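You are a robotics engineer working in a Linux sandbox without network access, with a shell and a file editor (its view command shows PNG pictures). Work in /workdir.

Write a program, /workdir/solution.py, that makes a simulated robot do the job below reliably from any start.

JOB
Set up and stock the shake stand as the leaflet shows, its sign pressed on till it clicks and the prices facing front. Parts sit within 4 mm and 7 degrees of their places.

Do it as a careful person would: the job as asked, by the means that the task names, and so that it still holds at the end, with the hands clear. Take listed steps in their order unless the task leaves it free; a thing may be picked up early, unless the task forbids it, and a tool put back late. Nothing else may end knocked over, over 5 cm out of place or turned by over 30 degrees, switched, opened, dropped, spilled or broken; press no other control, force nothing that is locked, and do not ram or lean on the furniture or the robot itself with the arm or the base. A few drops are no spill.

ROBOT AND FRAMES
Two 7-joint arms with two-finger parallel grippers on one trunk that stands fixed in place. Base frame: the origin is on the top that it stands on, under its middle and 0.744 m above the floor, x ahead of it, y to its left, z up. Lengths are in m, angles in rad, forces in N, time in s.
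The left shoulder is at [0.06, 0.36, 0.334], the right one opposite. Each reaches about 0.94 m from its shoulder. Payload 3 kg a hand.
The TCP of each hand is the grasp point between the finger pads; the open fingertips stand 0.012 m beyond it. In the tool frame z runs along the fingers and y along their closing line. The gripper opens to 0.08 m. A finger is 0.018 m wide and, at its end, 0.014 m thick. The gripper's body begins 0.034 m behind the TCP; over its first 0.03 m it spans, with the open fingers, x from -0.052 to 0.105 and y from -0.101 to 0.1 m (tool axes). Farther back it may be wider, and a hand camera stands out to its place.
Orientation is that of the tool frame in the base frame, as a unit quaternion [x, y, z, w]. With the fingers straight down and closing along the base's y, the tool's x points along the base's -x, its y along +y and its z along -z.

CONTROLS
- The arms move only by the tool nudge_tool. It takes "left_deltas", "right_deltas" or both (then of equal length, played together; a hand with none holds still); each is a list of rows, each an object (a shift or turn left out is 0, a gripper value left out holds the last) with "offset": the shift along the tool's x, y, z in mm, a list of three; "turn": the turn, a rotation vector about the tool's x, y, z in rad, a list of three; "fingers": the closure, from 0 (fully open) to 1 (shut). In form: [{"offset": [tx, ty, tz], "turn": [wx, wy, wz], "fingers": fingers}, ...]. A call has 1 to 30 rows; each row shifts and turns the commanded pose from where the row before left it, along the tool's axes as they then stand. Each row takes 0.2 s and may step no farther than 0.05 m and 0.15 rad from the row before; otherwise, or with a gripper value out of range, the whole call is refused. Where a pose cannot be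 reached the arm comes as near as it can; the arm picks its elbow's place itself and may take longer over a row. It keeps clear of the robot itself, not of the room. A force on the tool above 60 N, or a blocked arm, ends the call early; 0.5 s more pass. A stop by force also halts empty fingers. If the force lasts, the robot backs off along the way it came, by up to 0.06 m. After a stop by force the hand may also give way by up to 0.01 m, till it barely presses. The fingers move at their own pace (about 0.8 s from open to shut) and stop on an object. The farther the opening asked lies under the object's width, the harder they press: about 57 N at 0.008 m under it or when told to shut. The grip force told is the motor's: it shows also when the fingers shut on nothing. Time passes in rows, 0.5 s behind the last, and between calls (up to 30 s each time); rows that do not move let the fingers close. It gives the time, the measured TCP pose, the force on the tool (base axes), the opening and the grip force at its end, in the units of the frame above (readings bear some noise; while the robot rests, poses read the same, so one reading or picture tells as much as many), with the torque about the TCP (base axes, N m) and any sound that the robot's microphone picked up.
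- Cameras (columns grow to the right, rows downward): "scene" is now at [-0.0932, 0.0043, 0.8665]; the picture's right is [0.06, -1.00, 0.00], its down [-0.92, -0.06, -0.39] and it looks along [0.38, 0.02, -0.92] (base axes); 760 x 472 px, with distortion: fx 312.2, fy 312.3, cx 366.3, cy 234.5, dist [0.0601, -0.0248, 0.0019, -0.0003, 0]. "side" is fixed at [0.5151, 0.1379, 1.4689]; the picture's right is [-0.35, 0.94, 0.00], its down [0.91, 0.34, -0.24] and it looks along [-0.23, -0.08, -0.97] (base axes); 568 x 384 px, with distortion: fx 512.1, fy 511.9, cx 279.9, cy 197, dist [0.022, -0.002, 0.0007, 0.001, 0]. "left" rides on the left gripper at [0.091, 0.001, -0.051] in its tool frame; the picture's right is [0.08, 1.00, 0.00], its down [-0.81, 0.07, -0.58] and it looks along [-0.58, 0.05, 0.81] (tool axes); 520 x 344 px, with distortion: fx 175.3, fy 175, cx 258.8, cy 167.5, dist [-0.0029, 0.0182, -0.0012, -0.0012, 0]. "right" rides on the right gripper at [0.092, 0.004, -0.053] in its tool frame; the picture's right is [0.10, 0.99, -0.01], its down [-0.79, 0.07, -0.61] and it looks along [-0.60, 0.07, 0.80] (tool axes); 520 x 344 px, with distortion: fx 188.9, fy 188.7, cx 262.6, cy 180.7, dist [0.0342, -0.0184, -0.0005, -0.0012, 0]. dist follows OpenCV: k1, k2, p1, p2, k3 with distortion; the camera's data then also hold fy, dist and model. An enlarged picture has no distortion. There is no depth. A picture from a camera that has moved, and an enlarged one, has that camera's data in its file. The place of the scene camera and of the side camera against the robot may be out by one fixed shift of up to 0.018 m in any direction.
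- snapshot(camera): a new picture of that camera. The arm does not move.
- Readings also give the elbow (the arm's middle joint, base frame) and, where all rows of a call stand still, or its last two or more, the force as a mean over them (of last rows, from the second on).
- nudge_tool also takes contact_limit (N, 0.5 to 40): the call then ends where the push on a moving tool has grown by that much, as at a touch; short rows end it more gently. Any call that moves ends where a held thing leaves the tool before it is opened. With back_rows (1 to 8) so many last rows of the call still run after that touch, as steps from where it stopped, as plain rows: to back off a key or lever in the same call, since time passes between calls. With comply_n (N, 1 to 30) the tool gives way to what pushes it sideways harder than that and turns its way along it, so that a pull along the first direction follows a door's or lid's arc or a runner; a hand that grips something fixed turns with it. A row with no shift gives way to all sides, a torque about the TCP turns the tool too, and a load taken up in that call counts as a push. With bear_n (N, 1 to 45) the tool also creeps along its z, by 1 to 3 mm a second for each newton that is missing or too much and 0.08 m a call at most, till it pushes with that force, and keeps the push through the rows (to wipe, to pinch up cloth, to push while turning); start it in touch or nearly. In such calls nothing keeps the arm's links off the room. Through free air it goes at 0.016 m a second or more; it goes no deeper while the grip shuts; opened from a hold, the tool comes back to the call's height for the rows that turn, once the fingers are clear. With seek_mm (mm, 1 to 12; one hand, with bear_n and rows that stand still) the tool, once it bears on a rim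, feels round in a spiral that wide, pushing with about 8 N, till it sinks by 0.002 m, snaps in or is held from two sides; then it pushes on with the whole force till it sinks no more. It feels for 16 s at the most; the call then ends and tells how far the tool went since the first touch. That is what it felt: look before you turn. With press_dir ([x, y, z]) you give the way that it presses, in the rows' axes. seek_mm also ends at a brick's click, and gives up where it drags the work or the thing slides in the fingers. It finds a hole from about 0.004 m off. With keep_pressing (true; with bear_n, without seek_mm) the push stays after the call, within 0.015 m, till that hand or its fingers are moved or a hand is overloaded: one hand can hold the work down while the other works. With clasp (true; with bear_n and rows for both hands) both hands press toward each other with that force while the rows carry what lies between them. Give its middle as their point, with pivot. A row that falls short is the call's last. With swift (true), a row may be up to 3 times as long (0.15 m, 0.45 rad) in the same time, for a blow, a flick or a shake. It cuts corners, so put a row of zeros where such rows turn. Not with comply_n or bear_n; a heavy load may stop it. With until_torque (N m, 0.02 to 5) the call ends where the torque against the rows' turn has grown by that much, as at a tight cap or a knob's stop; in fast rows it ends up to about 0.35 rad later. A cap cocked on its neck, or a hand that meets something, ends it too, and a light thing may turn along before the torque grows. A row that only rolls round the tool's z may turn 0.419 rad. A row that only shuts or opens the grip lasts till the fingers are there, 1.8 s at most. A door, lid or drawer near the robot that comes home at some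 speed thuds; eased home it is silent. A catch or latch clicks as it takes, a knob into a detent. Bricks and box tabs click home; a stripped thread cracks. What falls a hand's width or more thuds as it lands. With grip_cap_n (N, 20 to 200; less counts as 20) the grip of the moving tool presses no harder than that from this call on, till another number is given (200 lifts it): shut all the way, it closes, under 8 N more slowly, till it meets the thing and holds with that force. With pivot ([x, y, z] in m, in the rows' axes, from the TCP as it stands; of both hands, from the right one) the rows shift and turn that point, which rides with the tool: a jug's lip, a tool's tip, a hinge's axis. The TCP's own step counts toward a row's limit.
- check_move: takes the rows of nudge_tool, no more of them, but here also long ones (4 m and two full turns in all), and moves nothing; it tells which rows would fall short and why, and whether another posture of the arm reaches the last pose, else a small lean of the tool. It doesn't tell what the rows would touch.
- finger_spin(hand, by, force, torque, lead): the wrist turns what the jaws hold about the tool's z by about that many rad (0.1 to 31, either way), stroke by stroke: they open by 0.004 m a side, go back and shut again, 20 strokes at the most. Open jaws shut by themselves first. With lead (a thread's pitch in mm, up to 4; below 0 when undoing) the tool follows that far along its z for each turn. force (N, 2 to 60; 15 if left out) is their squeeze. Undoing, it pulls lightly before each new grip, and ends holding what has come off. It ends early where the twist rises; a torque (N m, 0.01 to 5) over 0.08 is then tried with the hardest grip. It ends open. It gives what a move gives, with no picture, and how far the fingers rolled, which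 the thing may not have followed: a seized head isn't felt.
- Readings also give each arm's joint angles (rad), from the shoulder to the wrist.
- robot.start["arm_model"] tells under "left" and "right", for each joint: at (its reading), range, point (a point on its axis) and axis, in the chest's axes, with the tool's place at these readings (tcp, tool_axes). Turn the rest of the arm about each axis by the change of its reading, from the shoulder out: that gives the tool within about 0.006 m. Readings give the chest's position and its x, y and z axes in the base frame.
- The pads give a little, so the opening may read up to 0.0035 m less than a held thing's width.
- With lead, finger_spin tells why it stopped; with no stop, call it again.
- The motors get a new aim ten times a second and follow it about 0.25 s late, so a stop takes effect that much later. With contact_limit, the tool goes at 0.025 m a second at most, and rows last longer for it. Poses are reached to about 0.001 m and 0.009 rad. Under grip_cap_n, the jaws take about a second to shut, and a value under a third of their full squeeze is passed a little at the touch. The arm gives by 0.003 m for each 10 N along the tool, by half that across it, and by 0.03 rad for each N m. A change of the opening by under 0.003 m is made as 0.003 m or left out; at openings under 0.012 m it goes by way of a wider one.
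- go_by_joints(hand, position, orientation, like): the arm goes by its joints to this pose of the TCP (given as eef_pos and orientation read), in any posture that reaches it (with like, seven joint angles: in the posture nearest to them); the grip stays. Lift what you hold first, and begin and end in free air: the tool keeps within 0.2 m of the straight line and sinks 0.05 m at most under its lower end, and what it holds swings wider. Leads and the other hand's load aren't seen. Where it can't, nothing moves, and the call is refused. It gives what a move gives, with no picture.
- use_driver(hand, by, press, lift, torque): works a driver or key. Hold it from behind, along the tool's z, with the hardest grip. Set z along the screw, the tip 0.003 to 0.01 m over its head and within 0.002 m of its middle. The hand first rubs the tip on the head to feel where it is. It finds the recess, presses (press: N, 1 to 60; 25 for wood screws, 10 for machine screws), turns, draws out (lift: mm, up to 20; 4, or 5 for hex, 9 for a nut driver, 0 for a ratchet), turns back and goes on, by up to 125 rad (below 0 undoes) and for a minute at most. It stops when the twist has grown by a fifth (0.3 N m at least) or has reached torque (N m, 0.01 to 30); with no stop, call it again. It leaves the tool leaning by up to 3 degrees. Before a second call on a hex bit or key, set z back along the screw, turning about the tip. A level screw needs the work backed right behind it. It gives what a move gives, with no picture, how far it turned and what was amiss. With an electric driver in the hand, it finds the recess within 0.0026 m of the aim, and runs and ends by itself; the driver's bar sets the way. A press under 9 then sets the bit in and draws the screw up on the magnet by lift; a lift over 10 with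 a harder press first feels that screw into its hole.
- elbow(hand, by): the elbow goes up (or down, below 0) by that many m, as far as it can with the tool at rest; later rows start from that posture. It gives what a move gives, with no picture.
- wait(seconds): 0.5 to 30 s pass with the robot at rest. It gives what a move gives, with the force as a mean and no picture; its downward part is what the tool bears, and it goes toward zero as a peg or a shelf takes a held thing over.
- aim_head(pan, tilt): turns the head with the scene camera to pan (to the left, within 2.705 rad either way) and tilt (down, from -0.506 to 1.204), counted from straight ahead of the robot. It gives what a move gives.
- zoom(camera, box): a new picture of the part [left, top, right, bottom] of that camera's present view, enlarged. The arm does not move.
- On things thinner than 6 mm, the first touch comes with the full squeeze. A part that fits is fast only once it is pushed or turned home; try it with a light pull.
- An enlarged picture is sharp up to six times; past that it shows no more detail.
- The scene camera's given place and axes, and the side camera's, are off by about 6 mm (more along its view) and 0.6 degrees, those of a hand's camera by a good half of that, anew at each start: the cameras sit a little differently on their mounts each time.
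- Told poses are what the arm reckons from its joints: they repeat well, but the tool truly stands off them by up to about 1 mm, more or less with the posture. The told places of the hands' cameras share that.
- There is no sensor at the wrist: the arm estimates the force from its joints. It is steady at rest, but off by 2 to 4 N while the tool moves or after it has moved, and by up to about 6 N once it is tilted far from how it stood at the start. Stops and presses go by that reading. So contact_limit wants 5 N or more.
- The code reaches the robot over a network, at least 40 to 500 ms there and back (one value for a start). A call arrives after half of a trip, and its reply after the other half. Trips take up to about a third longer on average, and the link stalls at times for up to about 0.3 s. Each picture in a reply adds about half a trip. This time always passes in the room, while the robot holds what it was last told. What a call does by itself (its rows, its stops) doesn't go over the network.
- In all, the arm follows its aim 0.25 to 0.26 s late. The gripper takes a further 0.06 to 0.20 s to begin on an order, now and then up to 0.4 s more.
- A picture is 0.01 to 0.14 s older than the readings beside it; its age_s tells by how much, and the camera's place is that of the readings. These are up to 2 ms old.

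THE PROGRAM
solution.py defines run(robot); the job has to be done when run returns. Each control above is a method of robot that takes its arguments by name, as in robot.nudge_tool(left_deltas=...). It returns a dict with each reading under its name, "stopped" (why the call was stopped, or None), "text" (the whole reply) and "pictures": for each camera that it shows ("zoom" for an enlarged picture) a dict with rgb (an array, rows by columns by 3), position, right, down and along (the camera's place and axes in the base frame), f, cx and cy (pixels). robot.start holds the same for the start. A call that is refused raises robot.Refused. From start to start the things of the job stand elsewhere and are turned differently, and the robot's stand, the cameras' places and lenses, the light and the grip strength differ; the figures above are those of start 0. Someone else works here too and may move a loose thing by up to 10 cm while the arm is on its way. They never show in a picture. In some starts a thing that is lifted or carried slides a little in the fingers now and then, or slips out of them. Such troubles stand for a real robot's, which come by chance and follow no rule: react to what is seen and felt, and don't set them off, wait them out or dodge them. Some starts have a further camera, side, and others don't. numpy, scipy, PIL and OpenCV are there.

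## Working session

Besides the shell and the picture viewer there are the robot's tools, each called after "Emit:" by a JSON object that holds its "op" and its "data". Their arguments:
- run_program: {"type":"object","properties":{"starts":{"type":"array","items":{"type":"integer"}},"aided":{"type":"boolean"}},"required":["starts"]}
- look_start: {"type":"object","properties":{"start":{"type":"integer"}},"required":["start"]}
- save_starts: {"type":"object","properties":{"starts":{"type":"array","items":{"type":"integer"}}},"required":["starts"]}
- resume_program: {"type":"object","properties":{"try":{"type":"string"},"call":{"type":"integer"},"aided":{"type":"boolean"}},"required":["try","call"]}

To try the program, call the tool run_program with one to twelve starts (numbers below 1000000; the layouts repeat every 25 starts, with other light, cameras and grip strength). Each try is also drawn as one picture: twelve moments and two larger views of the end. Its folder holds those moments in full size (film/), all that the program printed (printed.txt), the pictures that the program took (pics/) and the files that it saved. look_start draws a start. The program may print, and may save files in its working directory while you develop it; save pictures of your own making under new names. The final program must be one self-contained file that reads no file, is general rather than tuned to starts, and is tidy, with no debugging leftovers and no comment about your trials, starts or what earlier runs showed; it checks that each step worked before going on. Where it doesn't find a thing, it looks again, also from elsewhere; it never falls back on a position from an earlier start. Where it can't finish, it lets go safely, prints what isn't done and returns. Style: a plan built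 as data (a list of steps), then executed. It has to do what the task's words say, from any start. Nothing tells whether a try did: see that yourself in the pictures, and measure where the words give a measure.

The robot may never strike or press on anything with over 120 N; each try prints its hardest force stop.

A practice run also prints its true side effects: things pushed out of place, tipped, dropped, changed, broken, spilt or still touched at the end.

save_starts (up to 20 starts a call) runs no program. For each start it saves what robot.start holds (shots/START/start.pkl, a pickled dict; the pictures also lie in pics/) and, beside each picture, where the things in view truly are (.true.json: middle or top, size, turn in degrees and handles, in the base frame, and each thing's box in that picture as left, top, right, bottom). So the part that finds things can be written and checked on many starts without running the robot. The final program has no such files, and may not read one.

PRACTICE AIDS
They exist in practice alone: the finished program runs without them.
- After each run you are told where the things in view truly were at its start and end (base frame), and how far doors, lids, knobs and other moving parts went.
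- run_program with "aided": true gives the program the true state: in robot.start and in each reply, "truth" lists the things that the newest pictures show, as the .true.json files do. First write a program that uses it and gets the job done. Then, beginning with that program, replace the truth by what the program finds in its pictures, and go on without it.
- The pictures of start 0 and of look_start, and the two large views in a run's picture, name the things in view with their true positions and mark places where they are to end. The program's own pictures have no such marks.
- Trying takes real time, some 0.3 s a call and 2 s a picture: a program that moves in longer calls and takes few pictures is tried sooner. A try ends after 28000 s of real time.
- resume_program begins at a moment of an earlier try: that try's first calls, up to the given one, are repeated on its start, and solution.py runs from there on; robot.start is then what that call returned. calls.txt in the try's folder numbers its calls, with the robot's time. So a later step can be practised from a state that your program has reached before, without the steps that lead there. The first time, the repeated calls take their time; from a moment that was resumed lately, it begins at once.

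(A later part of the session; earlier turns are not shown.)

```bash
cd /workdir && cat src/90_plan.py src/80_handling.py
```

```text
# ---------------------------------------------------------------------------
# The job
# ---------------------------------------------------------------------------

TRIES = 7
RACK_STEP = 0.033
WITHIN = 0.003, np.radians(5)
SHOVABLE = 0.008, np.radians(12)


class Job:
    """The actions that the plan's steps name."""

    def __init__(self, robot):
        self.rig = Rig(robot)
        self.scene = Scene(self.rig)
        self.survey = Survey(self.scene)
        self.search = Search(self.survey)
        self.handler = Handler(self.scene)

    def draw_in_hands(self):
        for hand in HANDS:
            self.rig.glide(hand, shift(-0.14, 0, 0.08) @ self.rig.pose(hand), speed=0.2)

    def find_leaflet(self):
        self.survey.seek("the leaflet", self.survey.find_leaflet)

    def find_base(self):
        self.survey.find_base()
        self.survey.calibrate()

    def read_leaflet(self):
        self.survey.read_leaflet()

    def find_parts(self):
        self.survey.find_rack()
        self.survey.seek("the bottles", self.survey.find_bottles)

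    def read_tickets(self):
        self.survey.read_tickets()

    def make_room(self, *seats):
        """If the hands cannot get at all the seats, drags the base to where they can; bottles in its way go first."""
        scene, route = self.scene, route_to_better_place(self.scene, seats)
        room = swept_room(scene, route)
        while move := next_clearing(scene, room):
            self.handler.bring(move)
        for offset in scene.the("base").pose[:3, 3] + route[1:]:
            self.drag(scene.the("base"), offset - scene.the("base").pose[:3, 3])

    def free_tickets(self):
        """If the tickets stand too close to the robot to be taken, drags the rack a little away by the sign."""
        scene, emptied = self.scene, self.scene.imagined("sign", "divider")
        if not all(within_reach(emptied, ticket, ticket.spot, 4.5) for ticket in emptied.every("ticket")):
            across = scene.the("rack").pose[:3, 1]
            step = RACK_STEP * np.sign(across[0]) * across
            if Slideway(scene, scene.the("rack")).is_free(0 * step, step):
                self.drag(scene.the("sign"), step)

    def drag(self, part, step):
        lowest = part.stack[0]
        goal = shift(*step) @ lowest.pose
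        self.handler.drag(best_drag(self.scene, part, step))
        if not self.survey.locate(lowest, lowest.pose):
            raise Missing(f"the {lowest.kind} is not where it was dragged to")
        if gap_between(lowest.pose, goal)[0] > 0.015:
            raise Trouble(f"the {lowest.kind} did not come along")

    def fill(self, seat):
        """Brings a fitting part to a seat, and sees that it sits there."""
        scene, views = self.scene, []
        for _ in range(4):
            if self.sits(seat, views):
                return
            parts, spot = seat.parts(scene), seat.spot(scene)
            if parts[0].seat and (seat.kind == "sign" or all(np.less(miss_of(scene, parts[0]), SHOVABLE))):
                move = best_move(scene, parts[0], as_it_stands(parts[0]), spot)
                if not move:
                    raise NoWay(f"no hand can set the {seat.name} right")
                self.handler.shove(move)
            else:
                move = next_move(scene, parts, spot)
                self.handler.bring(move)
            if move.spot is spot:
                seat.settle(scene, move.part)
                views = [] if seat.kind in ("panel", "sign") else [scene.picture(move.hand, scene.points(move.part))]
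        raise Trouble(f"the {seat.name} does not sit in its place")

    def sits(self, seat, views):
        """Whether a seat holds its part just right; looks from two sides unless the views show that it does."""
        scene, part = self.scene, seat.parts(self.scene)[0]
        if not part.seat:
            return False
        if not (scene.measure(part, views, PLAY[part.kind]) and all(np.less(miss_of(scene, part), WITHIN))):
            part.pose = part.spot.pose
            views = self.side_views(part)
            for thing in part.stack[1:]:
                if not any(scene.measure(thing, views, spreads) for spreads in (PLAY[thing.kind], ASKEW)):
                    scene.lose(thing)
                    raise Missing(f"the {thing.kind} is not in its place")
        return part.clicked == part.spot.clips and all(np.less(miss_of(scene, part), WITHIN))

    def side_views(self, *parts):
        """Views of parts in the stand from its left and from its right, from where the base is measured too."""
        scene, base, views, base_views = self.scene, self.scene.the("base"), [], []
        for azimuths in ((-65, -35, 35, 65), (-115, -145, 145, 115)):
            ways = directions(azimuths, (45, 65), base.pose)
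            views.append(scene.look_at(scene.points(*parts), ways, 0.27, scene.solids(parts)))
            base_views.append(scene.picture(views[-1].camera, scene.points(base)))
        if not scene.measure(base, base_views, PLAY["base"], 0.5):
            raise Missing("the base is no longer where it was")
        return views

    def check(self, *seats):
        """Looks the finished stand over, and sets right what has shifted."""
        self.survey.read_tickets()
        views = self.side_views(*[seat.parts(self.scene)[0] for seat in seats])
        self.scene.measure(self.scene.the("panel"), views, PLAY["panel"])
        for seat in seats:
            if not self.sits(seat, views):
                self.fill(seat)

    def clear_hands(self):
        for hand in HANDS:
            self.scene.travel(hand, PARKED)

    def recover(self):
        """Gets back to a known table, empty hands and parts that stand upright."""
        self.handler.note_losses()
        self.search.look_again()
        for hand in list(self.scene.held):
            self.handler.put_away(hand)
        self.search.find_lost()
        for part in self.scene.things:
            if part.fallen:
                self.stand_up(part)

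    def stand_up(self, part):
        """Stands a fallen part upright again, in as many moves as that takes."""
        for _ in range(8):
            if part.kind == "ticket" and not part.askew:
                self.search.orient(part)
            if not part.askew:
                part.fallen = False
                return
            self.pick_up(part)
            self.search.find_lost()
        raise Trouble(f"the {part.kind} that fell does not stay upright")

    def pick_up(self, part):
        """Takes a fallen part one stage on. A plate that lies where it is hard to get at is first slid into the open."""
        scene, stages = self.scene, righting_spots(self.scene, part)
        for most in (7, 20):
            if move := righting_move(scene, part, part.spot, stages, most):
                return self.handler.bring(move)
            if part.kind != "bottle" and abs(part.pose[2, 1]) > 0.8 and part.slides < 2:
                if move := sliding_move(scene, part):
                    part.slides += 1
                    return self.handler.slide(move)
        raise NoWay(f"no hand can pick up the {part.kind} that fell")

    def give_up(self):
        """Sets down what is still held, and takes the hands clear."""
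        self.handler.note_losses()
        for release in (self.handler.put_away, self.handler.set_down_below):
            for hand in list(self.scene.held):
                with suppress(Trouble):
                    release(hand)
        with suppress(Trouble):
            self.clear_hands()


@dataclass
class Step:
    title: str
    action: object
    arguments: tuple = ()


def make_plan():
    panel, sign, *others = seats = stand_seats()
    return [Step("draw the hands in", Job.draw_in_hands),
            Step("find the leaflet", Job.find_leaflet),
            Step("find the base", Job.find_base),
            Step("read the leaflet", Job.read_leaflet),
            Step("find the parts and the bottles", Job.find_parts),
            Step("read the price tickets", Job.read_tickets),
            Step("see that the hands can get at the base", Job.make_room, seats),
            Step("stand the back panel in the base", Job.fill, (panel,)),
            Step("see that the hands can get at the tickets", Job.free_tickets),
            Step("press the sign on till it clicks", Job.fill, (sign,)),
            *[Step(f"put in the {seat.name}", Job.fill, (seat,)) for seat in others],
            Step("check the stand", Job.check, [seat for seat in seats if seat.kind not in ("panel", "divider")]),
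            Step("take the hands clear", Job.clear_hands)]


def carry_out(job, step):
    """Does a step, and tries it again after any trouble; tells whether it is done."""
    for failures in range(TRIES):
        try:
            if failures:
                job.recover()
            step.action(job, *step.arguments)
            return True
        except Trouble as trouble:
            print(f"{step.title}: {trouble}")
    return False


def run(robot):
    job, plan = Job(robot), make_plan()
    for number, step in enumerate(plan):
        if not carry_out(job, step):
            job.give_up()
            print(f"Not done: {'; '.join(later.title for later in plan[number:])}.")
            return
    print("The stand is set up and stocked.")


# ---------------------------------------------------------------------------
# Taking, carrying and setting down
# ---------------------------------------------------------------------------

TOUCH = 8.0
DRAG = 40.0

# How a part may sit in the fingers after a good grip.
SNUG = {"ticket": spread(0.2, 0.25, 0.5, 0.3, 0, 0), "bottle": spread(0.8, 0.3, 0.5, 0.2, 0.4, 0),
        **dict.fromkeys(("panel", "sign", "divider"), spread(1.5, 0.25, 0.5, 0.1, 0.3, 0.1))}

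# Along the tool's axes: how it may sit after it has slid in them, and when only the fingertips hold its edges.
SLID = spread(5, 0.4, 7, 0.25, 6, 0.25)
PINCHED = spread(3, 0.6, 3, 2, 7, 0.5)

# Sideways offsets of the tries to feel a part into a mouth.
PROBES = sorted(1.3 * MM * grid([0, 1, -1], [0, 1, -1], [0]), key=np.linalg.norm)


class Handler:
    """Carries out moves, and checks each stage by sight and touch."""

    def __init__(self, scene):
        self.scene, self.rig = scene, scene.rig

    def grasp(self, move):
        """Sees where the part stands and closes the fingers on it; gives the way out."""
        scene, rig, hand, part, grip = self.scene, self.rig, move.hand, move.part, move.grip
        expected = part.pose
        part.tried += (hand, grip.pose),
        scene.stand_at(hand, move.taking.joints)
        self.check_place(hand, *part.stack[:-1][:1], part)
        if gap_between(expected, part.pose)[0] > 0.008:
            raise Missing(f"the {part.kind} has been moved")
        tool = part.pose @ move.taking.turn @ grip.pose
        way = [shift(*offset) @ tool for offset in move.taking.offsets]
        rig.set_opening(hand, grip.opening)
        rig.glide(hand, *way[::-1], tool, contact_limit=TOUCH)
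        if gap_between(rig.pose(hand), tool)[0] < 0.003:
            if grip.feel:
                beyond = grip.feel * np.sign(tool[:3, 2] @ part.pose[:3, 1]) * part.pose[:3, 1]
                rig.glide(hand, shift(*beyond) @ tool, contact_limit=0.75 * TOUCH, speed=0.008)
            rig.set_opening(hand, 0)
        if not self.holds(hand, grip):
            rig.set_opening(hand, max(grip.opening, rig.opening(hand)))
            self.draw_back(hand, way)
            scene.lose(part)
            raise Missing(f"the fingers did not get the {part.kind}")
        slip = inverse(tool) @ rig.pose(hand)
        pose = grip.pose @ shift(slip[0, 3], 0, slip[2, 3]) @ turn(y=rotation_vector(slip)[1])
        scene.held[hand], rig.sounds = (part, replace(grip, pose=pose)), ""
        part.origin, part.spot = part.spot if part.support else as_it_stands(part), None
        return way

    def take(self, move):
        way = self.grasp(move)
        move.part.clicked = False
        if self.rig.glide(move.hand, way[0], speed=0.04):
            self.rig.glide(move.hand, *way[1:], speed=0.08)
        self.expect_held(move.hand)

    def bring(self, move):
        self.take(move)
        self.set_down(move.hand, move.spot)

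    def drag(self, move):
        """Drags a part over the table with whatever it stands in. The heavy base slides only if its side is raised."""
        scene, rig, hand, part = self.scene, self.rig, move.hand, move.part
        spot, lowest = part.spot, part.stack[0]
        way, start = self.grasp(move), rig.pose(hand)
        del scene.held[hand]
        part.spot = spot
        raised = shift(z=0.008 * (part is lowest)) @ start
        rig.glide(hand, raised, speed=0.01)
        rig.glide(hand, shift(*(move.spot.pose - part.pose)[:2, 3]) @ raised, contact_limit=DRAG)
        change = shift(*(rig.pose(hand) - start)[:2, 3])
        rig.glide(hand, change @ start, speed=0.01)
        scene.correct(lowest, change @ lowest.pose)
        rig.set_opening(hand, move.grip.release)
        self.draw_back(hand, [change @ pose for pose in way])

    def slide(self, move):
        """Slides a lying part over the table under the fingertips."""
        rig, hand, part = self.rig, move.hand, move.part
        tool = part.pose @ move.grip.pose
        self.scene.stand_at(hand, move.taking.joints)
        rig.set_opening(hand, move.grip.opening)
        way = [shift(*offset) @ tool for offset in move.taking.offsets]
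        if rig.glide(hand, *way[::-1], tool, contact_limit=TOUCH):
            rig.glide(hand, shift(z=-2 * HOVER) @ tool, contact_limit=0.75 * TOUCH, speed=0.01)
            rig.glide(hand, shift(*(move.spot.pose - part.pose)[:2, 3]) @ rig.aims[hand], speed=0.025,
                      bear_n=TOUCH, press_dir=(-tool[2, :3]).tolist())
        rig.aims[hand] = rig.pose(hand)
        self.draw_back(hand, [shift(*offset) @ rig.pose(hand) for offset in move.taking.offsets])
        part.pose, part.spot = move.spot.pose, move.spot
        self.scene.lose(part)

    def shove(self, move):
        """Eases a seated part off its floor, sets it right and lets go of it."""
        way, start = self.grasp(move), self.rig.pose(move.hand)
        if move.spot.clips and not move.part.clicked:
            self.press_home(move.hand, move.spot)
        self.shift_to(move.hand, move.spot)
        change = self.rig.pose(move.hand) @ inverse(start)
        self.let_go(move.hand, move.spot)
        self.draw_back(move.hand, [change @ pose for pose in way])

    def shift_to(self, hand, spot):
        scene, start, (part, grip) = self.scene, self.rig.pose(hand), self.scene.held[hand]
        tool = min((spot.ideal @ own_turn @ grip.pose for own_turn in part.shape.symmetries()),
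                   key=lambda pose: gap_between(start, pose)[1])
        self.rig.glide(hand, shift(z=0.002) @ start, speed=0.02)
        self.rig.glide(hand, shift(z=0.002) @ tool, contact_limit=1.5 * TOUCH)
        self.rig.glide(hand, shift(z=-0.003) @ self.rig.aims[hand], contact_limit=TOUCH)
        if spot.clips:
            scene.correct(spot.support, spot.support.spot.ideal)

    def let_go(self, hand, spot):
        part, grip = self.scene.held.pop(hand)
        self.rig.set_opening(hand, grip.release)
        part.pose, part.spot = spot.pose, spot
        if spot.askew:
            self.scene.lose(part)

    def draw_back(self, hand, way):
        height = self.rig.pose(hand)[2, 3]
        self.rig.glide(hand, *[pose for pose in way[:-1] if pose[2, 3] > height], way[-1], speed=0.06)

    def holds(self, hand, grip):
        return -min(0.0035, 0.6 * grip.width) < self.rig.opening(hand) - grip.width < 0.0035

    def expect_held(self, hand):
        part, grip = self.scene.held[hand]
        if not self.holds(hand, grip):
            raise Trouble(f"the {part.kind} slipped out of the fingers")

    def note_losses(self):
        self.scene.follow_hands()
        for hand, (part, grip) in list(self.scene.held.items()):
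            if not self.holds(hand, grip):
                del self.scene.held[hand]
                self.scene.lose(part)

    def carry(self, hand, spot):
        """Takes the held part to where the way in to the spot begins."""
        part, grip = self.scene.held[hand]
        approach = best_approach(working_space(self.scene, hand, part, grip), spot, part.shape.symmetries(),
                                 grip, grip.release, self.rig.joints(hand), least_gap=0.5 * MM)
        if not approach:
            raise NoWay(f"the {part.kind} cannot be set down as it is held")
        self.scene.stand_at(hand, approach.joints)
        self.expect_held(hand)
        return approach

    def sits_as_taken(self, hand):
        """Measures the held part with the hand's own camera; tells whether it has kept its place in the fingers."""
        scene, (part, _) = self.scene, self.scene.held[hand]
        view, expected = scene.picture(hand, scene.points(part)), part.pose
        return scene.measure(part, [view], SNUG[part.kind], 0.65, 0.4) and gap_between(expected, part.pose)[0] < 0.003

    def measure_hold(self, hand):
        """Measures the held part with both cameras, the other hand's from the side."""
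        scene, (part, grip) = self.scene, self.scene.held[hand]
        play = (PINCHED if grip.feel else SLID)[:6].reshape(2, 3)
        spreads = np.append(np.sqrt(play ** 2 @ grip.pose[:3, :3].T ** 2), 0)
        views = [scene.picture(hand, scene.points(part), 0.025)]
        with suppress(NoWay):
            ways = directions((55, 90, 125, -55, -90, -125), (15, 35), self.rig.pose(hand))
            views.append(scene.look_at(scene.points(part), ways, 0.3, scene.solids([part]), 0.025))
        scene.measure(part, views[-1:], spreads)
        scene.measure(part, views, spreads / 3)

    def set_down(self, hand, spot):
        """Brings the held part down on a spot, lets go of it there and draws back."""
        scene, rig, (part, _) = self.scene, self.rig, self.scene.held[hand]
        part.goal = spot
        approach = self.carry(hand, spot)
        for failures in range(3):
            if failures or part.origin.askew or not self.sits_as_taken(hand):
                self.measure_hold(hand)
                approach = self.carry(hand, spot)
            if spot.support:
                self.check_place(hand, spot.support.stack[0])
            tool = spot.pose @ approach.turn @ scene.held[hand][1].pose
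            way = [shift(*offset) @ tool for offset in approach.offsets]
            down = self.lower(hand, spot, tool, way)
            self.expect_held(hand)
            if down:
                if spot.clips:
                    self.press_home(hand, spot)
                    self.shift_to(hand, spot)
                self.let_go(hand, spot)
                return self.draw_back(hand, [shift(*offset) @ rig.aims[hand] for offset in approach.offsets])
            self.draw_back(hand, way)
        raise NoWay(f"the {part.kind} does not go into its place")

    def check_place(self, hand, *things):
        """Measures things from where the hand now is, or else from elsewhere; the hand ends where it was."""
        scene, joints = self.scene, self.rig.joints(hand)
        for thing in things:
            points = scene.points(thing)
            play = ASKEW / 3 if thing.askew else PLAY[thing.kind], 0.6 if thing.spot else 0.5
            if not scene.measure(thing, [scene.picture(hand, points)], *play):
                view = scene.look_at(points, directions(OBLIQUE, (40, 60), thing.pose), 0.3, scene.solids([thing]))
                if not scene.measure(thing, [view], *play):
                    scene.lose(thing)
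                    raise Missing(f"the {thing.kind} is no longer where it was")
        scene.stand_at(hand, joints)

    def lower(self, hand, spot, tool, way):
        """Goes down a way and feels for the spot's mouth; tells whether the part got in."""
        rig = self.rig
        if not rig.glide(hand, *way[::-1], contact_limit=1.5 * TOUCH):
            if rig.readings["stopped"]:
                return False
            self.draw_back(hand, way)
            raise NoWay(f"the {hand} arm does not get there")
        trim = blend(np.eye(4), inverse(rig.pose(hand)) @ way[0], 0.8)
        for probe in PROBES:
            aside = shift(*spot.pose[:3, :3] @ probe)
            if self.sink(hand, aside @ way[0] @ trim, aside @ tool @ trim, 0.004 * spot.clips):
                return True
            rig.glide(hand, aside @ way[0] @ trim, speed=0.04)
        return False

    def sink(self, hand, mouth, tool, beyond):
        """Goes down from a mouth by touch; tells whether the part got well into it."""
        rig = self.rig
        rig.glide(hand, mouth, shift(z=-beyond) @ tool, contact_limit=TOUCH, speed=0.025)
        depth, before = mouth[2, 3] - tool[2, 3] - 0.003, np.inf
        while 0.002 < (height := rig.pose(hand)[2, 3] - tool[2, 3]) < before - 0.0008:
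            rig.glide(hand, shift(z=-height) @ rig.pose(hand), contact_limit=TOUCH, speed=0.025)
            before = height
        return height < 0.45 * depth

    def press_home(self, hand, spot):
        """Presses the sign down, each time harder, till it clicks; but only if it is held near its middle."""
        rig, (sign, grip) = self.rig, self.scene.held[hand]
        for force in (16, 26, 36, 45) if abs(grip.pose[0, 3]) < 0.035 else ():
            if "snap" in rig.sounds or rig.pose(hand)[2, 3] < (spot.pose @ grip.pose)[2, 3] - 0.005:
                break
            rig.nudge(hand, [{}] * 8, bear_n=force, press_dir=(-rig.pose(hand)[2, :3]).tolist())
            rig.aims[hand] = rig.pose(hand)
        sign.clicked = "snap" in rig.sounds

    def put_away(self, hand):
        """Sets the held part down wherever it can rest."""
        part, _ = self.scene.held[hand]
        upright, *others = righting_spots(self.scene, part)
        for spot in itertools.chain(upright, [part.origin], *others):
            with suppress(NoWay):
                return self.set_down(hand, spot)
        raise NoWay(f"there is no place to set the {part.kind} down")

    def set_down_below(self, hand):
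        """Lowers the held part onto whatever is under it, and lets go."""
        above = self.rig.pose(hand)
        self.rig.glide(hand, shift(z=self.scene.table - above[2, 3]) @ above, contact_limit=TOUCH)
        self.let_go(hand, Spot(self.rig.pose(hand) @ inverse(self.scene.held[hand][1].pose)))
        self.draw_back(hand, [above])
```

```bash
cd /workdir && cat src/45_things.py src/65_scene.py
```

```text
# ---------------------------------------------------------------------------
# The things of the job, in mm at their nominal size. Each has its origin in
# the middle of its underside, its width along x and its front toward -y.
# ---------------------------------------------------------------------------

FLOOR = 14.4
LANES = (-60.0, 0.0, 60.0)
ROWS = {"back": 30.6, "front": -23.4}
PANEL_SLOT = 71.55
TICKET_SLOT = -71.3
TRAY_MIDDLE = 3.6
CLIP_DEPTH = 10.0
RACK_FLOOR = 6.0
HALF_TURN = turn(z=np.pi)

# The leaflet's sheet (x to the right, y up the page), its drawing from above, and the caps in that.
SHEET = shift(0, -0.0975, 0.006) @ turn(x=np.radians(60))
DRAWING = ((60, 142), (11, 79.5))
DRAWN_LANES = (75.5, 100.7, 126)
DRAWN_ROWS = {"back": 56.5, "front": 35}


@dataclass
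class Shape:
    solids: list
    edges: np.ndarray
    height: float
    turns: int = 1
    flanks: tuple = ()

    def symmetries(self):
        return [turn(z=2 * np.pi * k / self.turns) for k in range(self.turns)]

    def edges_seen_from(self, eye):
        """The edges, with the outlines of round flanks as an eye in the shape's frame sees them."""
        edges = [self.edges]
        for (radius, low, high), side in itertools.product(self.flanks, (-1, 1)):
            angle = np.arctan2(eye[1], eye[0]) + side * np.arccos(min(1.0, radius * MM / np.hypot(*eye[:2])))
            foot = radius * np.cos(angle), radius * np.sin(angle)
            edges.append(outline((*foot, low), (*foot, high)))
        return np.concatenate(edges)


def plate_edges(x, y, low, high, corner=0.0):
    """The edges of an upright plate of half width x and half thickness y, with rounded top corners."""
    arc = [(x - corner * (1 - np.cos(a)), high - corner * (1 - np.sin(a)))
           for a in np.linspace(0, np.pi / 2, 5 if corner else 1)]
    rim = [(x, low), *arc, *[(-u, v) for u, v in arc[::-1]], (-x, low)]
    edges = [outline(*[(u, side, v) for u, v in rim], closed=True) for side in (-y, y)]
    edges += [outline((u, -0.8 * y, v), (u, 0.8 * y, v), piece=y / 2) for u, v in rim if v == low or not corner]
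    return np.concatenate(edges)


def ring(radius, z):
    angles = np.linspace(0, 2 * np.pi, 28, endpoint=False)
    return outline(*[(radius * np.cos(a), radius * np.sin(a), z) for a in angles], closed=True)


def base_edges():
    edges = [outline((-93.9, -50.5, 48), (-93.9, 78.6, 48), (93.9, 78.6, 48), (93.9, -50.5, 48)),
             outline((-88.7, -50.5, 48), (-88.7, 57.7, 48), (88.7, 57.7, 48), (88.7, -50.5, 48)),
             outline((-93.9, -61.3, 26), (-93.9, -80.3, 26), (93.9, -80.3, 26), (93.9, -61.3, 26)),
             rectangle((-93.9, 93.9), (-61.3, -50.5), 40), rectangle((-88.7, 88.7), (-50.5, 57.7), FLOOR)]
    edges += [outline((x, 78.6, FLOOR), (x, 78.6, 48)) for x in (-93.9, 93.9)]
    edges += [rectangle((x - 25.1, x + 25.1), (-75.3, -67.3), 26) for x in LANES]
    return np.concatenate(edges)


def rack_edges():
    edges = [rectangle((-150, 150), (-72, 72), z) for z in (0, 18)]
    return np.concatenate(edges + [outline((x, y, 0), (x, y, 18)) for x in (-150, 150) for y in (-72, 72)])


SHAPES = {
    "base": Shape([box((-100, 100), (-83, 83), (0, FLOOR)), box((-93.9, 93.9), (57.7, 78.6), (0, 48)),
                   box((-93.9, 93.9), (-61.3, -50.5), (0, 40)), box((-93.9, 93.9), (-80.3, -60), (0, 26)),
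                   box((-93.9, -88.7), (-50.5, 70), (0, 48)), box((88.7, 93.9), (-50.5, 70), (0, 48))],
                  base_edges(), 48),
    "rack": Shape([box((-150, 150), (-72, 72), (0, 18))], rack_edges(), 18, 2),
    "panel": Shape([box((-88, 88), (-1.5, 1.5), (0, 150))], plate_edges(88, 1.5, 0, 150), 150, 2),
    "sign": Shape([box((-92, 92), (-5, 5), (0, 15)), box((-92, 92), (-2, 2), (0, 58))],
                  np.concatenate([plate_edges(92, 2, 15, 58), plate_edges(92, 5, 0, 15)]), 58, 2),
    "divider": Shape([box((-60, 60), (-1.5, 1.5), (0, 58))], plate_edges(60, 1.5, 0, 58, 13), 58, 2),
    "ticket": Shape([box((-23, 23), (-2, 2), (0, 42))], plate_edges(23, 2, 0, 42), 42),
    "bottle": Shape([drum(25, (0, 90)), drum(21, (0, 100)), drum(17, (0, 124))], ring(17, 124), 124, 12,
                    flanks=((25, 8, 80), (17, 109, 123))),
    "leaflet": Shape([box((-210, 210), (0, 297), (-150, -0.5)).placed(SHEET)],
                     apply(SHEET, np.concatenate([rectangle((-210, 210), (0, 297), 0, 20), rectangle(*DRAWING, 0)])),
                     265),
}


@dataclass
class Spot:
    """A place on a support or on the table. The way out (mm) has its first corner just over the place's mouth.

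    Where a part lies as it fell, no way out is given.
    """
    offset: np.ndarray
    support: object = None
    way_out: tuple = ((0, 0, 15),)
    seat: str = None

    @property
    def pose(self):
        return self.support.pose @ self.offset if self.support else self.offset

    @property
    def ideal(self):
        """The pose that the spot has when its support stands just right."""
        return self.support.spot.ideal @ self.offset if self.clips else self.pose

    @property
    def clips(self):
        return bool(self.support) and self.support.kind == "panel"

    @property
    def askew(self):
        return not self.way_out or self.offset[2, 2] < 0.9

    def corners(self, tool):
        """The way out in the room. If none is given, it leads as nearly up as fingers can go that straddle a part."""
        if not self.way_out:
            return 0.025 * unit([UP - tool[2, 1] * tool[:3, 1] - tool[2, 1] ** 2 * tool[:3, 2]])
        return apply(turn(z=yaw_of(self.support.pose) if self.support else 0), self.way_out) * MM


@dataclass(eq=False)
class Thing:
    kind: str
    pose: np.ndarray
    spot: Spot = None
    origin: Spot = None
    goal: Spot = None
    flavour: int = None
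    clicked: bool = False
    fallen: bool = False
    slides: int = 0
    tried: tuple = ()

    @property
    def shape(self):
        return SHAPES[self.kind]

    @property
    def support(self):
        return self.spot and self.spot.support

    @property
    def seat(self):
        return self.spot and self.spot.seat

    @property
    def askew(self):
        return bool(self.spot) and self.spot.askew

    @property
    def stack(self):
        """The thing and all that is under it, from the table up."""
        return [*self.support.stack, self] if self.support else [self]

    def solids(self, scale, pose=None):
        return [solid.placed(self.pose if pose is None else pose, scale) for solid in self.shape.solids]


def assembly(things, scale):
    """One shape for things that move together, in the frame of the first."""
    solids, edges = [], []
    for thing in things:
        own = inverse(things[0].pose) @ thing.pose
        own[:3, 3] /= scale
        solids += [solid.placed(own) for solid in thing.shape.solids]
        edges.append(apply(own, thing.shape.edges))
    return Shape(solids, np.concatenate(edges), things[0].shape.height, flanks=things[0].shape.flanks)


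# ---------------------------------------------------------------------------
# What is known of the table, and looking at it
# ---------------------------------------------------------------------------

LOOK_TILT = 0.35
OBLIQUE = (30, 65, 115, 150, -30, -65, -115, -150)
EVERYWHERE = (-2000, 2000)
WALL = box((-5, 2000), EVERYWHERE, EVERYWHERE)


def direction(azimuth, elevation):
    azimuth, elevation = np.radians([azimuth, elevation])
    return np.array([np.cos(azimuth) * np.cos(elevation), np.sin(azimuth) * np.cos(elevation), np.sin(elevation)])


def directions(azimuths, elevations, pose=np.eye(4)):
    """Ways to look from, in degrees; the azimuths count from the pose's x axis."""
    heading = np.degrees(yaw_of(pose))
    return [direction(heading + azimuth, elevation) for elevation in elevations for azimuth in azimuths]


def good_first(choices, cost):
    """Of choices that begin with their cost: those under that cost as they come, then the others, best first."""
    others = []
    for choice in choices:
        if choice[0] < cost:
            yield choice
        else:
            others.append(choice)
    yield from sorted(others, key=lambda choice: choice[0])


class Scene:
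    """The things found so far, the cameras that look at them and the arms' ways between them."""

    def __init__(self, rig):
        self.rig = rig
        self.scale, self.table = 1.0, -0.005
        self.things = []
        self.held = {}
        self.lost = []
        self.stock = {}
        self.furniture = [WALL.placed(shift(0.6))]
        self.unexplored = [box(EVERYWHERE, EVERYWHERE, (-100, 300))]
        self.mounts = {hand: np.eye(4) for hand in HANDS}
        self.viewfinders = {hand: View(hand, rig.call("snapshot", camera=hand)["pictures"][hand], np.eye(4))
                            for hand in HANDS}
        self.brackets = {hand: inverse(rig.pose(hand)) @ self.viewfinders[hand].told for hand in HANDS}

    def imagined(self, *without):
        """A copy in which the things can be moved in thought; some kinds of them may be left out."""
        scene = copy(self)
        scene.things = deepcopy([thing for thing in self.things if thing.kind not in without])
        return scene

    def every(self, kind):
        return [thing for thing in self.things if thing.kind == kind]

    def the(self, kind):
        return self.every(kind)[0]

    def spot(self, support, place, own_turn, *more):
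        """A spot on a support, given in the mm of that thing's shape."""
        return Spot(shift(*np.multiply(place, self.scale * MM)) @ own_turn, support, *more)

    def resting_on(self, support):
        """The things that a support carries, also by way of each other."""
        direct = [thing for thing in self.things if thing.support is support]
        return direct + [higher for thing in direct for higher in self.resting_on(thing)]

    def correct(self, thing, pose):
        """Takes a thing to be at another pose, with all that it carries."""
        change = pose @ inverse(thing.pose)
        for part in [thing, *self.resting_on(thing)]:
            part.pose = change @ part.pose
        for hand, (part, grip) in self.held.items():
            if part is thing:
                self.held[hand] = part, replace(grip, pose=inverse(pose) @ self.rig.pose(hand))

    def lose(self, thing):
        """Till a part is found again, it is thought far below its last place. One that bears another stays."""
        if thing.kind not in ("base", "rack") and not self.resting_on(thing):
            thing.origin = thing.spot or thing.origin
            thing.pose, thing.spot = shift(z=-1) @ thing.pose, None
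            self.lost.append(thing)

    def follow_hands(self):
        for hand, (part, grip) in self.held.items():
            part.pose = self.rig.pose(hand) @ inverse(grip.pose)

    def points(self, *things):
        self.follow_hands()
        return np.concatenate([solid.points(0.04) for thing in things for solid in thing.solids(self.scale)])

    def middle(self, thing, pose=None):
        return apply(thing.pose if pose is None else pose, thing.shape.height / 2 * self.scale * MM * UP)

    def solids(self, without=()):
        self.follow_hands()
        return [solid for thing in self.things if thing not in without for solid in thing.solids(self.scale)]

    def room(self):
        """The table, the furniture, and what may stand behind the robot, beside the job or where a lost part was."""
        ys = self.points(*self.things)[:, 1] / MM if self.things else np.array(EVERYWHERE)
        sides = (max(ys.max(), 250) + 130, 3000), (-3000, min(ys.min(), -350) - 130)
        return [box(EVERYWHERE, EVERYWHERE, (-100, self.table / MM)), *self.furniture, *self.unexplored,
                box((-2000, -370), EVERYWHERE, EVERYWHERE), *[box((100, 2000), side, (0, 220)) for side in sides],
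                *[solid for part in self.lost for solid in part.solids(self.scale, part.origin.pose)]]

    def space(self, hand, other_joints=None):
        part, grip = self.held.get(hand, (None, None))
        load = part.solids(self.scale, inverse(grip.pose)) if part else ()
        return Space(self.rig, hand, self.room() + self.solids([part]), load, other_joints)

    def is_at(self, hand, joints):
        return np.abs(self.rig.joints(hand) - joints).max() < 0.05

    def travel(self, hand, joints):
        """Takes an arm to a posture by a free way. If it strays, a new way is sought; if it sticks, it backs out."""
        for _ in range(4):
            space, start = self.space(hand), self.rig.joints(hand)
            route = [] if self.is_at(hand, joints) else space.path(start, joints)
            if route is not None and all(self.rig.swing(hand, posture) for posture in route[1:]):
                return
            here, back = (self.rig.pose(hand) @ shift(z=z) for z in (0, -0.04))
            if self.is_at(hand, start) and space.hand_gap(back)[0] > min(space.hand_gap(here)[0], TRAVEL_GAP):
                self.rig.glide(hand, back, contact_limit=12)
        raise NoWay(f"the {hand} arm has no free way")

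    def clear_for(self, hand):
        """Parks the other arm, unless it holds something."""
        if other_hand(hand) not in self.held:
            self.travel(other_hand(hand), PARKED)

    def covers(self, camera):
        """The parts of the robot that may stand in a camera's way."""
        solids = trunk_solids(self.rig.arms.values())
        for hand, arm in self.rig.arms.items():
            parts = HAND_SOLIDS + finger_solids(self.rig.opening(hand))
            if hand != camera:
                parts = parts + CAMERA_SOLIDS
            solids += [part.grown(2 * MM).placed(self.rig.pose(hand)) for part in parts]
            balls = zip(Arm.balls(arm.frames(self.rig.joints(hand)))[0], LINK_BALLS)
            solids += [Solid(shift(*middle), np.full(3, ball[4] * MM), True) for middle, ball in balls
                       if hand != camera or ball[0] < 5]
        return solids

    def picture(self, hand, points=None, margin=0.012):
        """A new view from a hand's camera: the whole picture, or one enlarged to the points."""
        if points is None:
            picture = self.rig.call("snapshot", camera=hand)["pictures"][hand]
        else:
            finder = self.viewfinders[hand]
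            finder.pose = self.rig.pose(hand) @ self.brackets[hand] @ self.mounts[hand]
            pixels = finder.project(points)
            pad = margin * finder.focal[0] / np.linalg.norm(points - finder.eye, axis=1).mean()
            low, high = np.clip([pixels.min(axis=0) - pad, pixels.max(axis=0) + pad], 0, finder.size)
            half = finder.size / 2 * np.clip(((high - low) / finder.size).max(), 1 / 6, 1)
            middle = np.clip((low + high) / 2, half, finder.size - half)
            corners = np.concatenate([middle - half, middle + half]).tolist()
            picture = self.rig.call("zoom", camera=hand, box=corners)["pictures"]["zoom"]
        return View(hand, picture, self.mounts[hand], self.covers(hand))

    def viewpoints(self, hand, points, ways, distance, hiding=(), rolls=8):
        """Postures from which the hand's camera sees the points: (cost, joints, camera pose), best first."""
        other = other_hand(hand)
        space, found = self.space(hand, None if other in self.held else PARKED), []
        middle = (points.min(axis=0) + points.max(axis=0)) / 2
        holder = [solid.placed(self.rig.pose(other)) for solid in HAND_SOLIDS + CAMERA_SOLIDS if other in self.held]
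        in_the_way = Obstacles([*hiding, *holder, *trunk_solids(self.rig.arms.values())])
        for way in ways:
            hidden = in_the_way.hide(middle + distance * way - 0.015 * UP, points, 0.5 * MM).mean()
            if hidden > 0.8:
                continue
            eye = (shift(*middle) @ turn(z=np.arctan2(way[1], way[0])) @ turn(y=np.arccos(way[2]))
                   @ shift(z=distance) @ FINGERS_DOWN)
            for roll in np.linspace(0, 2 * np.pi, rolls, endpoint=False):
                tool = eye @ turn(z=roll) @ turn(y=LOOK_TILT) @ shift(*-self.brackets[hand][:3, 3])
                if space.hand_gap(tool)[0] > TRAVEL_GAP:
                    cost, joints = space.best_posture([tool], self.rig.joints(hand), space.postures(tool))
                    if joints is not None:
                        found.append((cost + 6 * hidden, joints, tool @ self.brackets[hand]))
        return sorted(found, key=lambda viewpoint: viewpoint[0])

    def stand_at(self, hand, joints):
        """Brings an arm to rest in a posture, with the other out of its way and empty fingers out of the view."""
        self.clear_for(hand)
        if hand not in self.held and self.rig.opening(hand) < 0.07:
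            self.rig.set_opening(hand, FULL_OPENING)
        if not self.is_at(hand, joints):
            self.travel(hand, joints)
            self.rig.call("wait", seconds=0.5)

    def view_from(self, hand, joints, points=None, margin=0.012):
        self.stand_at(hand, joints)
        return self.picture(hand, points, margin)

    def look_at(self, points, ways, distance=0.25, hiding=(), margin=0.012):
        """Takes a free hand's camera to where it sees the points from one of the ways."""
        hands = sorted((hand for hand in HANDS if hand not in self.held), key=lambda hand: (
            np.linalg.norm(points.mean(axis=0) - self.rig.arms[hand].shoulder) + 0.2 * self.is_at(hand, PARKED)))
        choices = ((cost + 4 * farther, hand, joints) for farther, hand in itertools.product((0.0, 0.1, 0.2), hands)
                   for cost, joints, _ in self.viewpoints(hand, points, ways, distance + farther, hiding)[:2])
        for _, hand, joints in good_first(choices, 3.5):
            with suppress(NoWay):
                return self.view_from(hand, joints, points, margin)
        raise NoWay("the cameras find no place to look from")

    def measure(self, thing, views, spreads, least=0.6, firmness=0.3):
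        """Fits a thing's pose to the views; tells whether it is there. Only the base is fitted without its load."""
        load = [thing] if thing.kind == "base" else [thing, *self.resting_on(thing)]
        solids = self.solids(load)
        found = fit(views, assembly(load, self.scale), thing.pose, self.scale, spreads, solids)
        there = found.share >= least and found.firmness >= firmness
        if there:
            self.correct(thing, found.pose)
        return there
```

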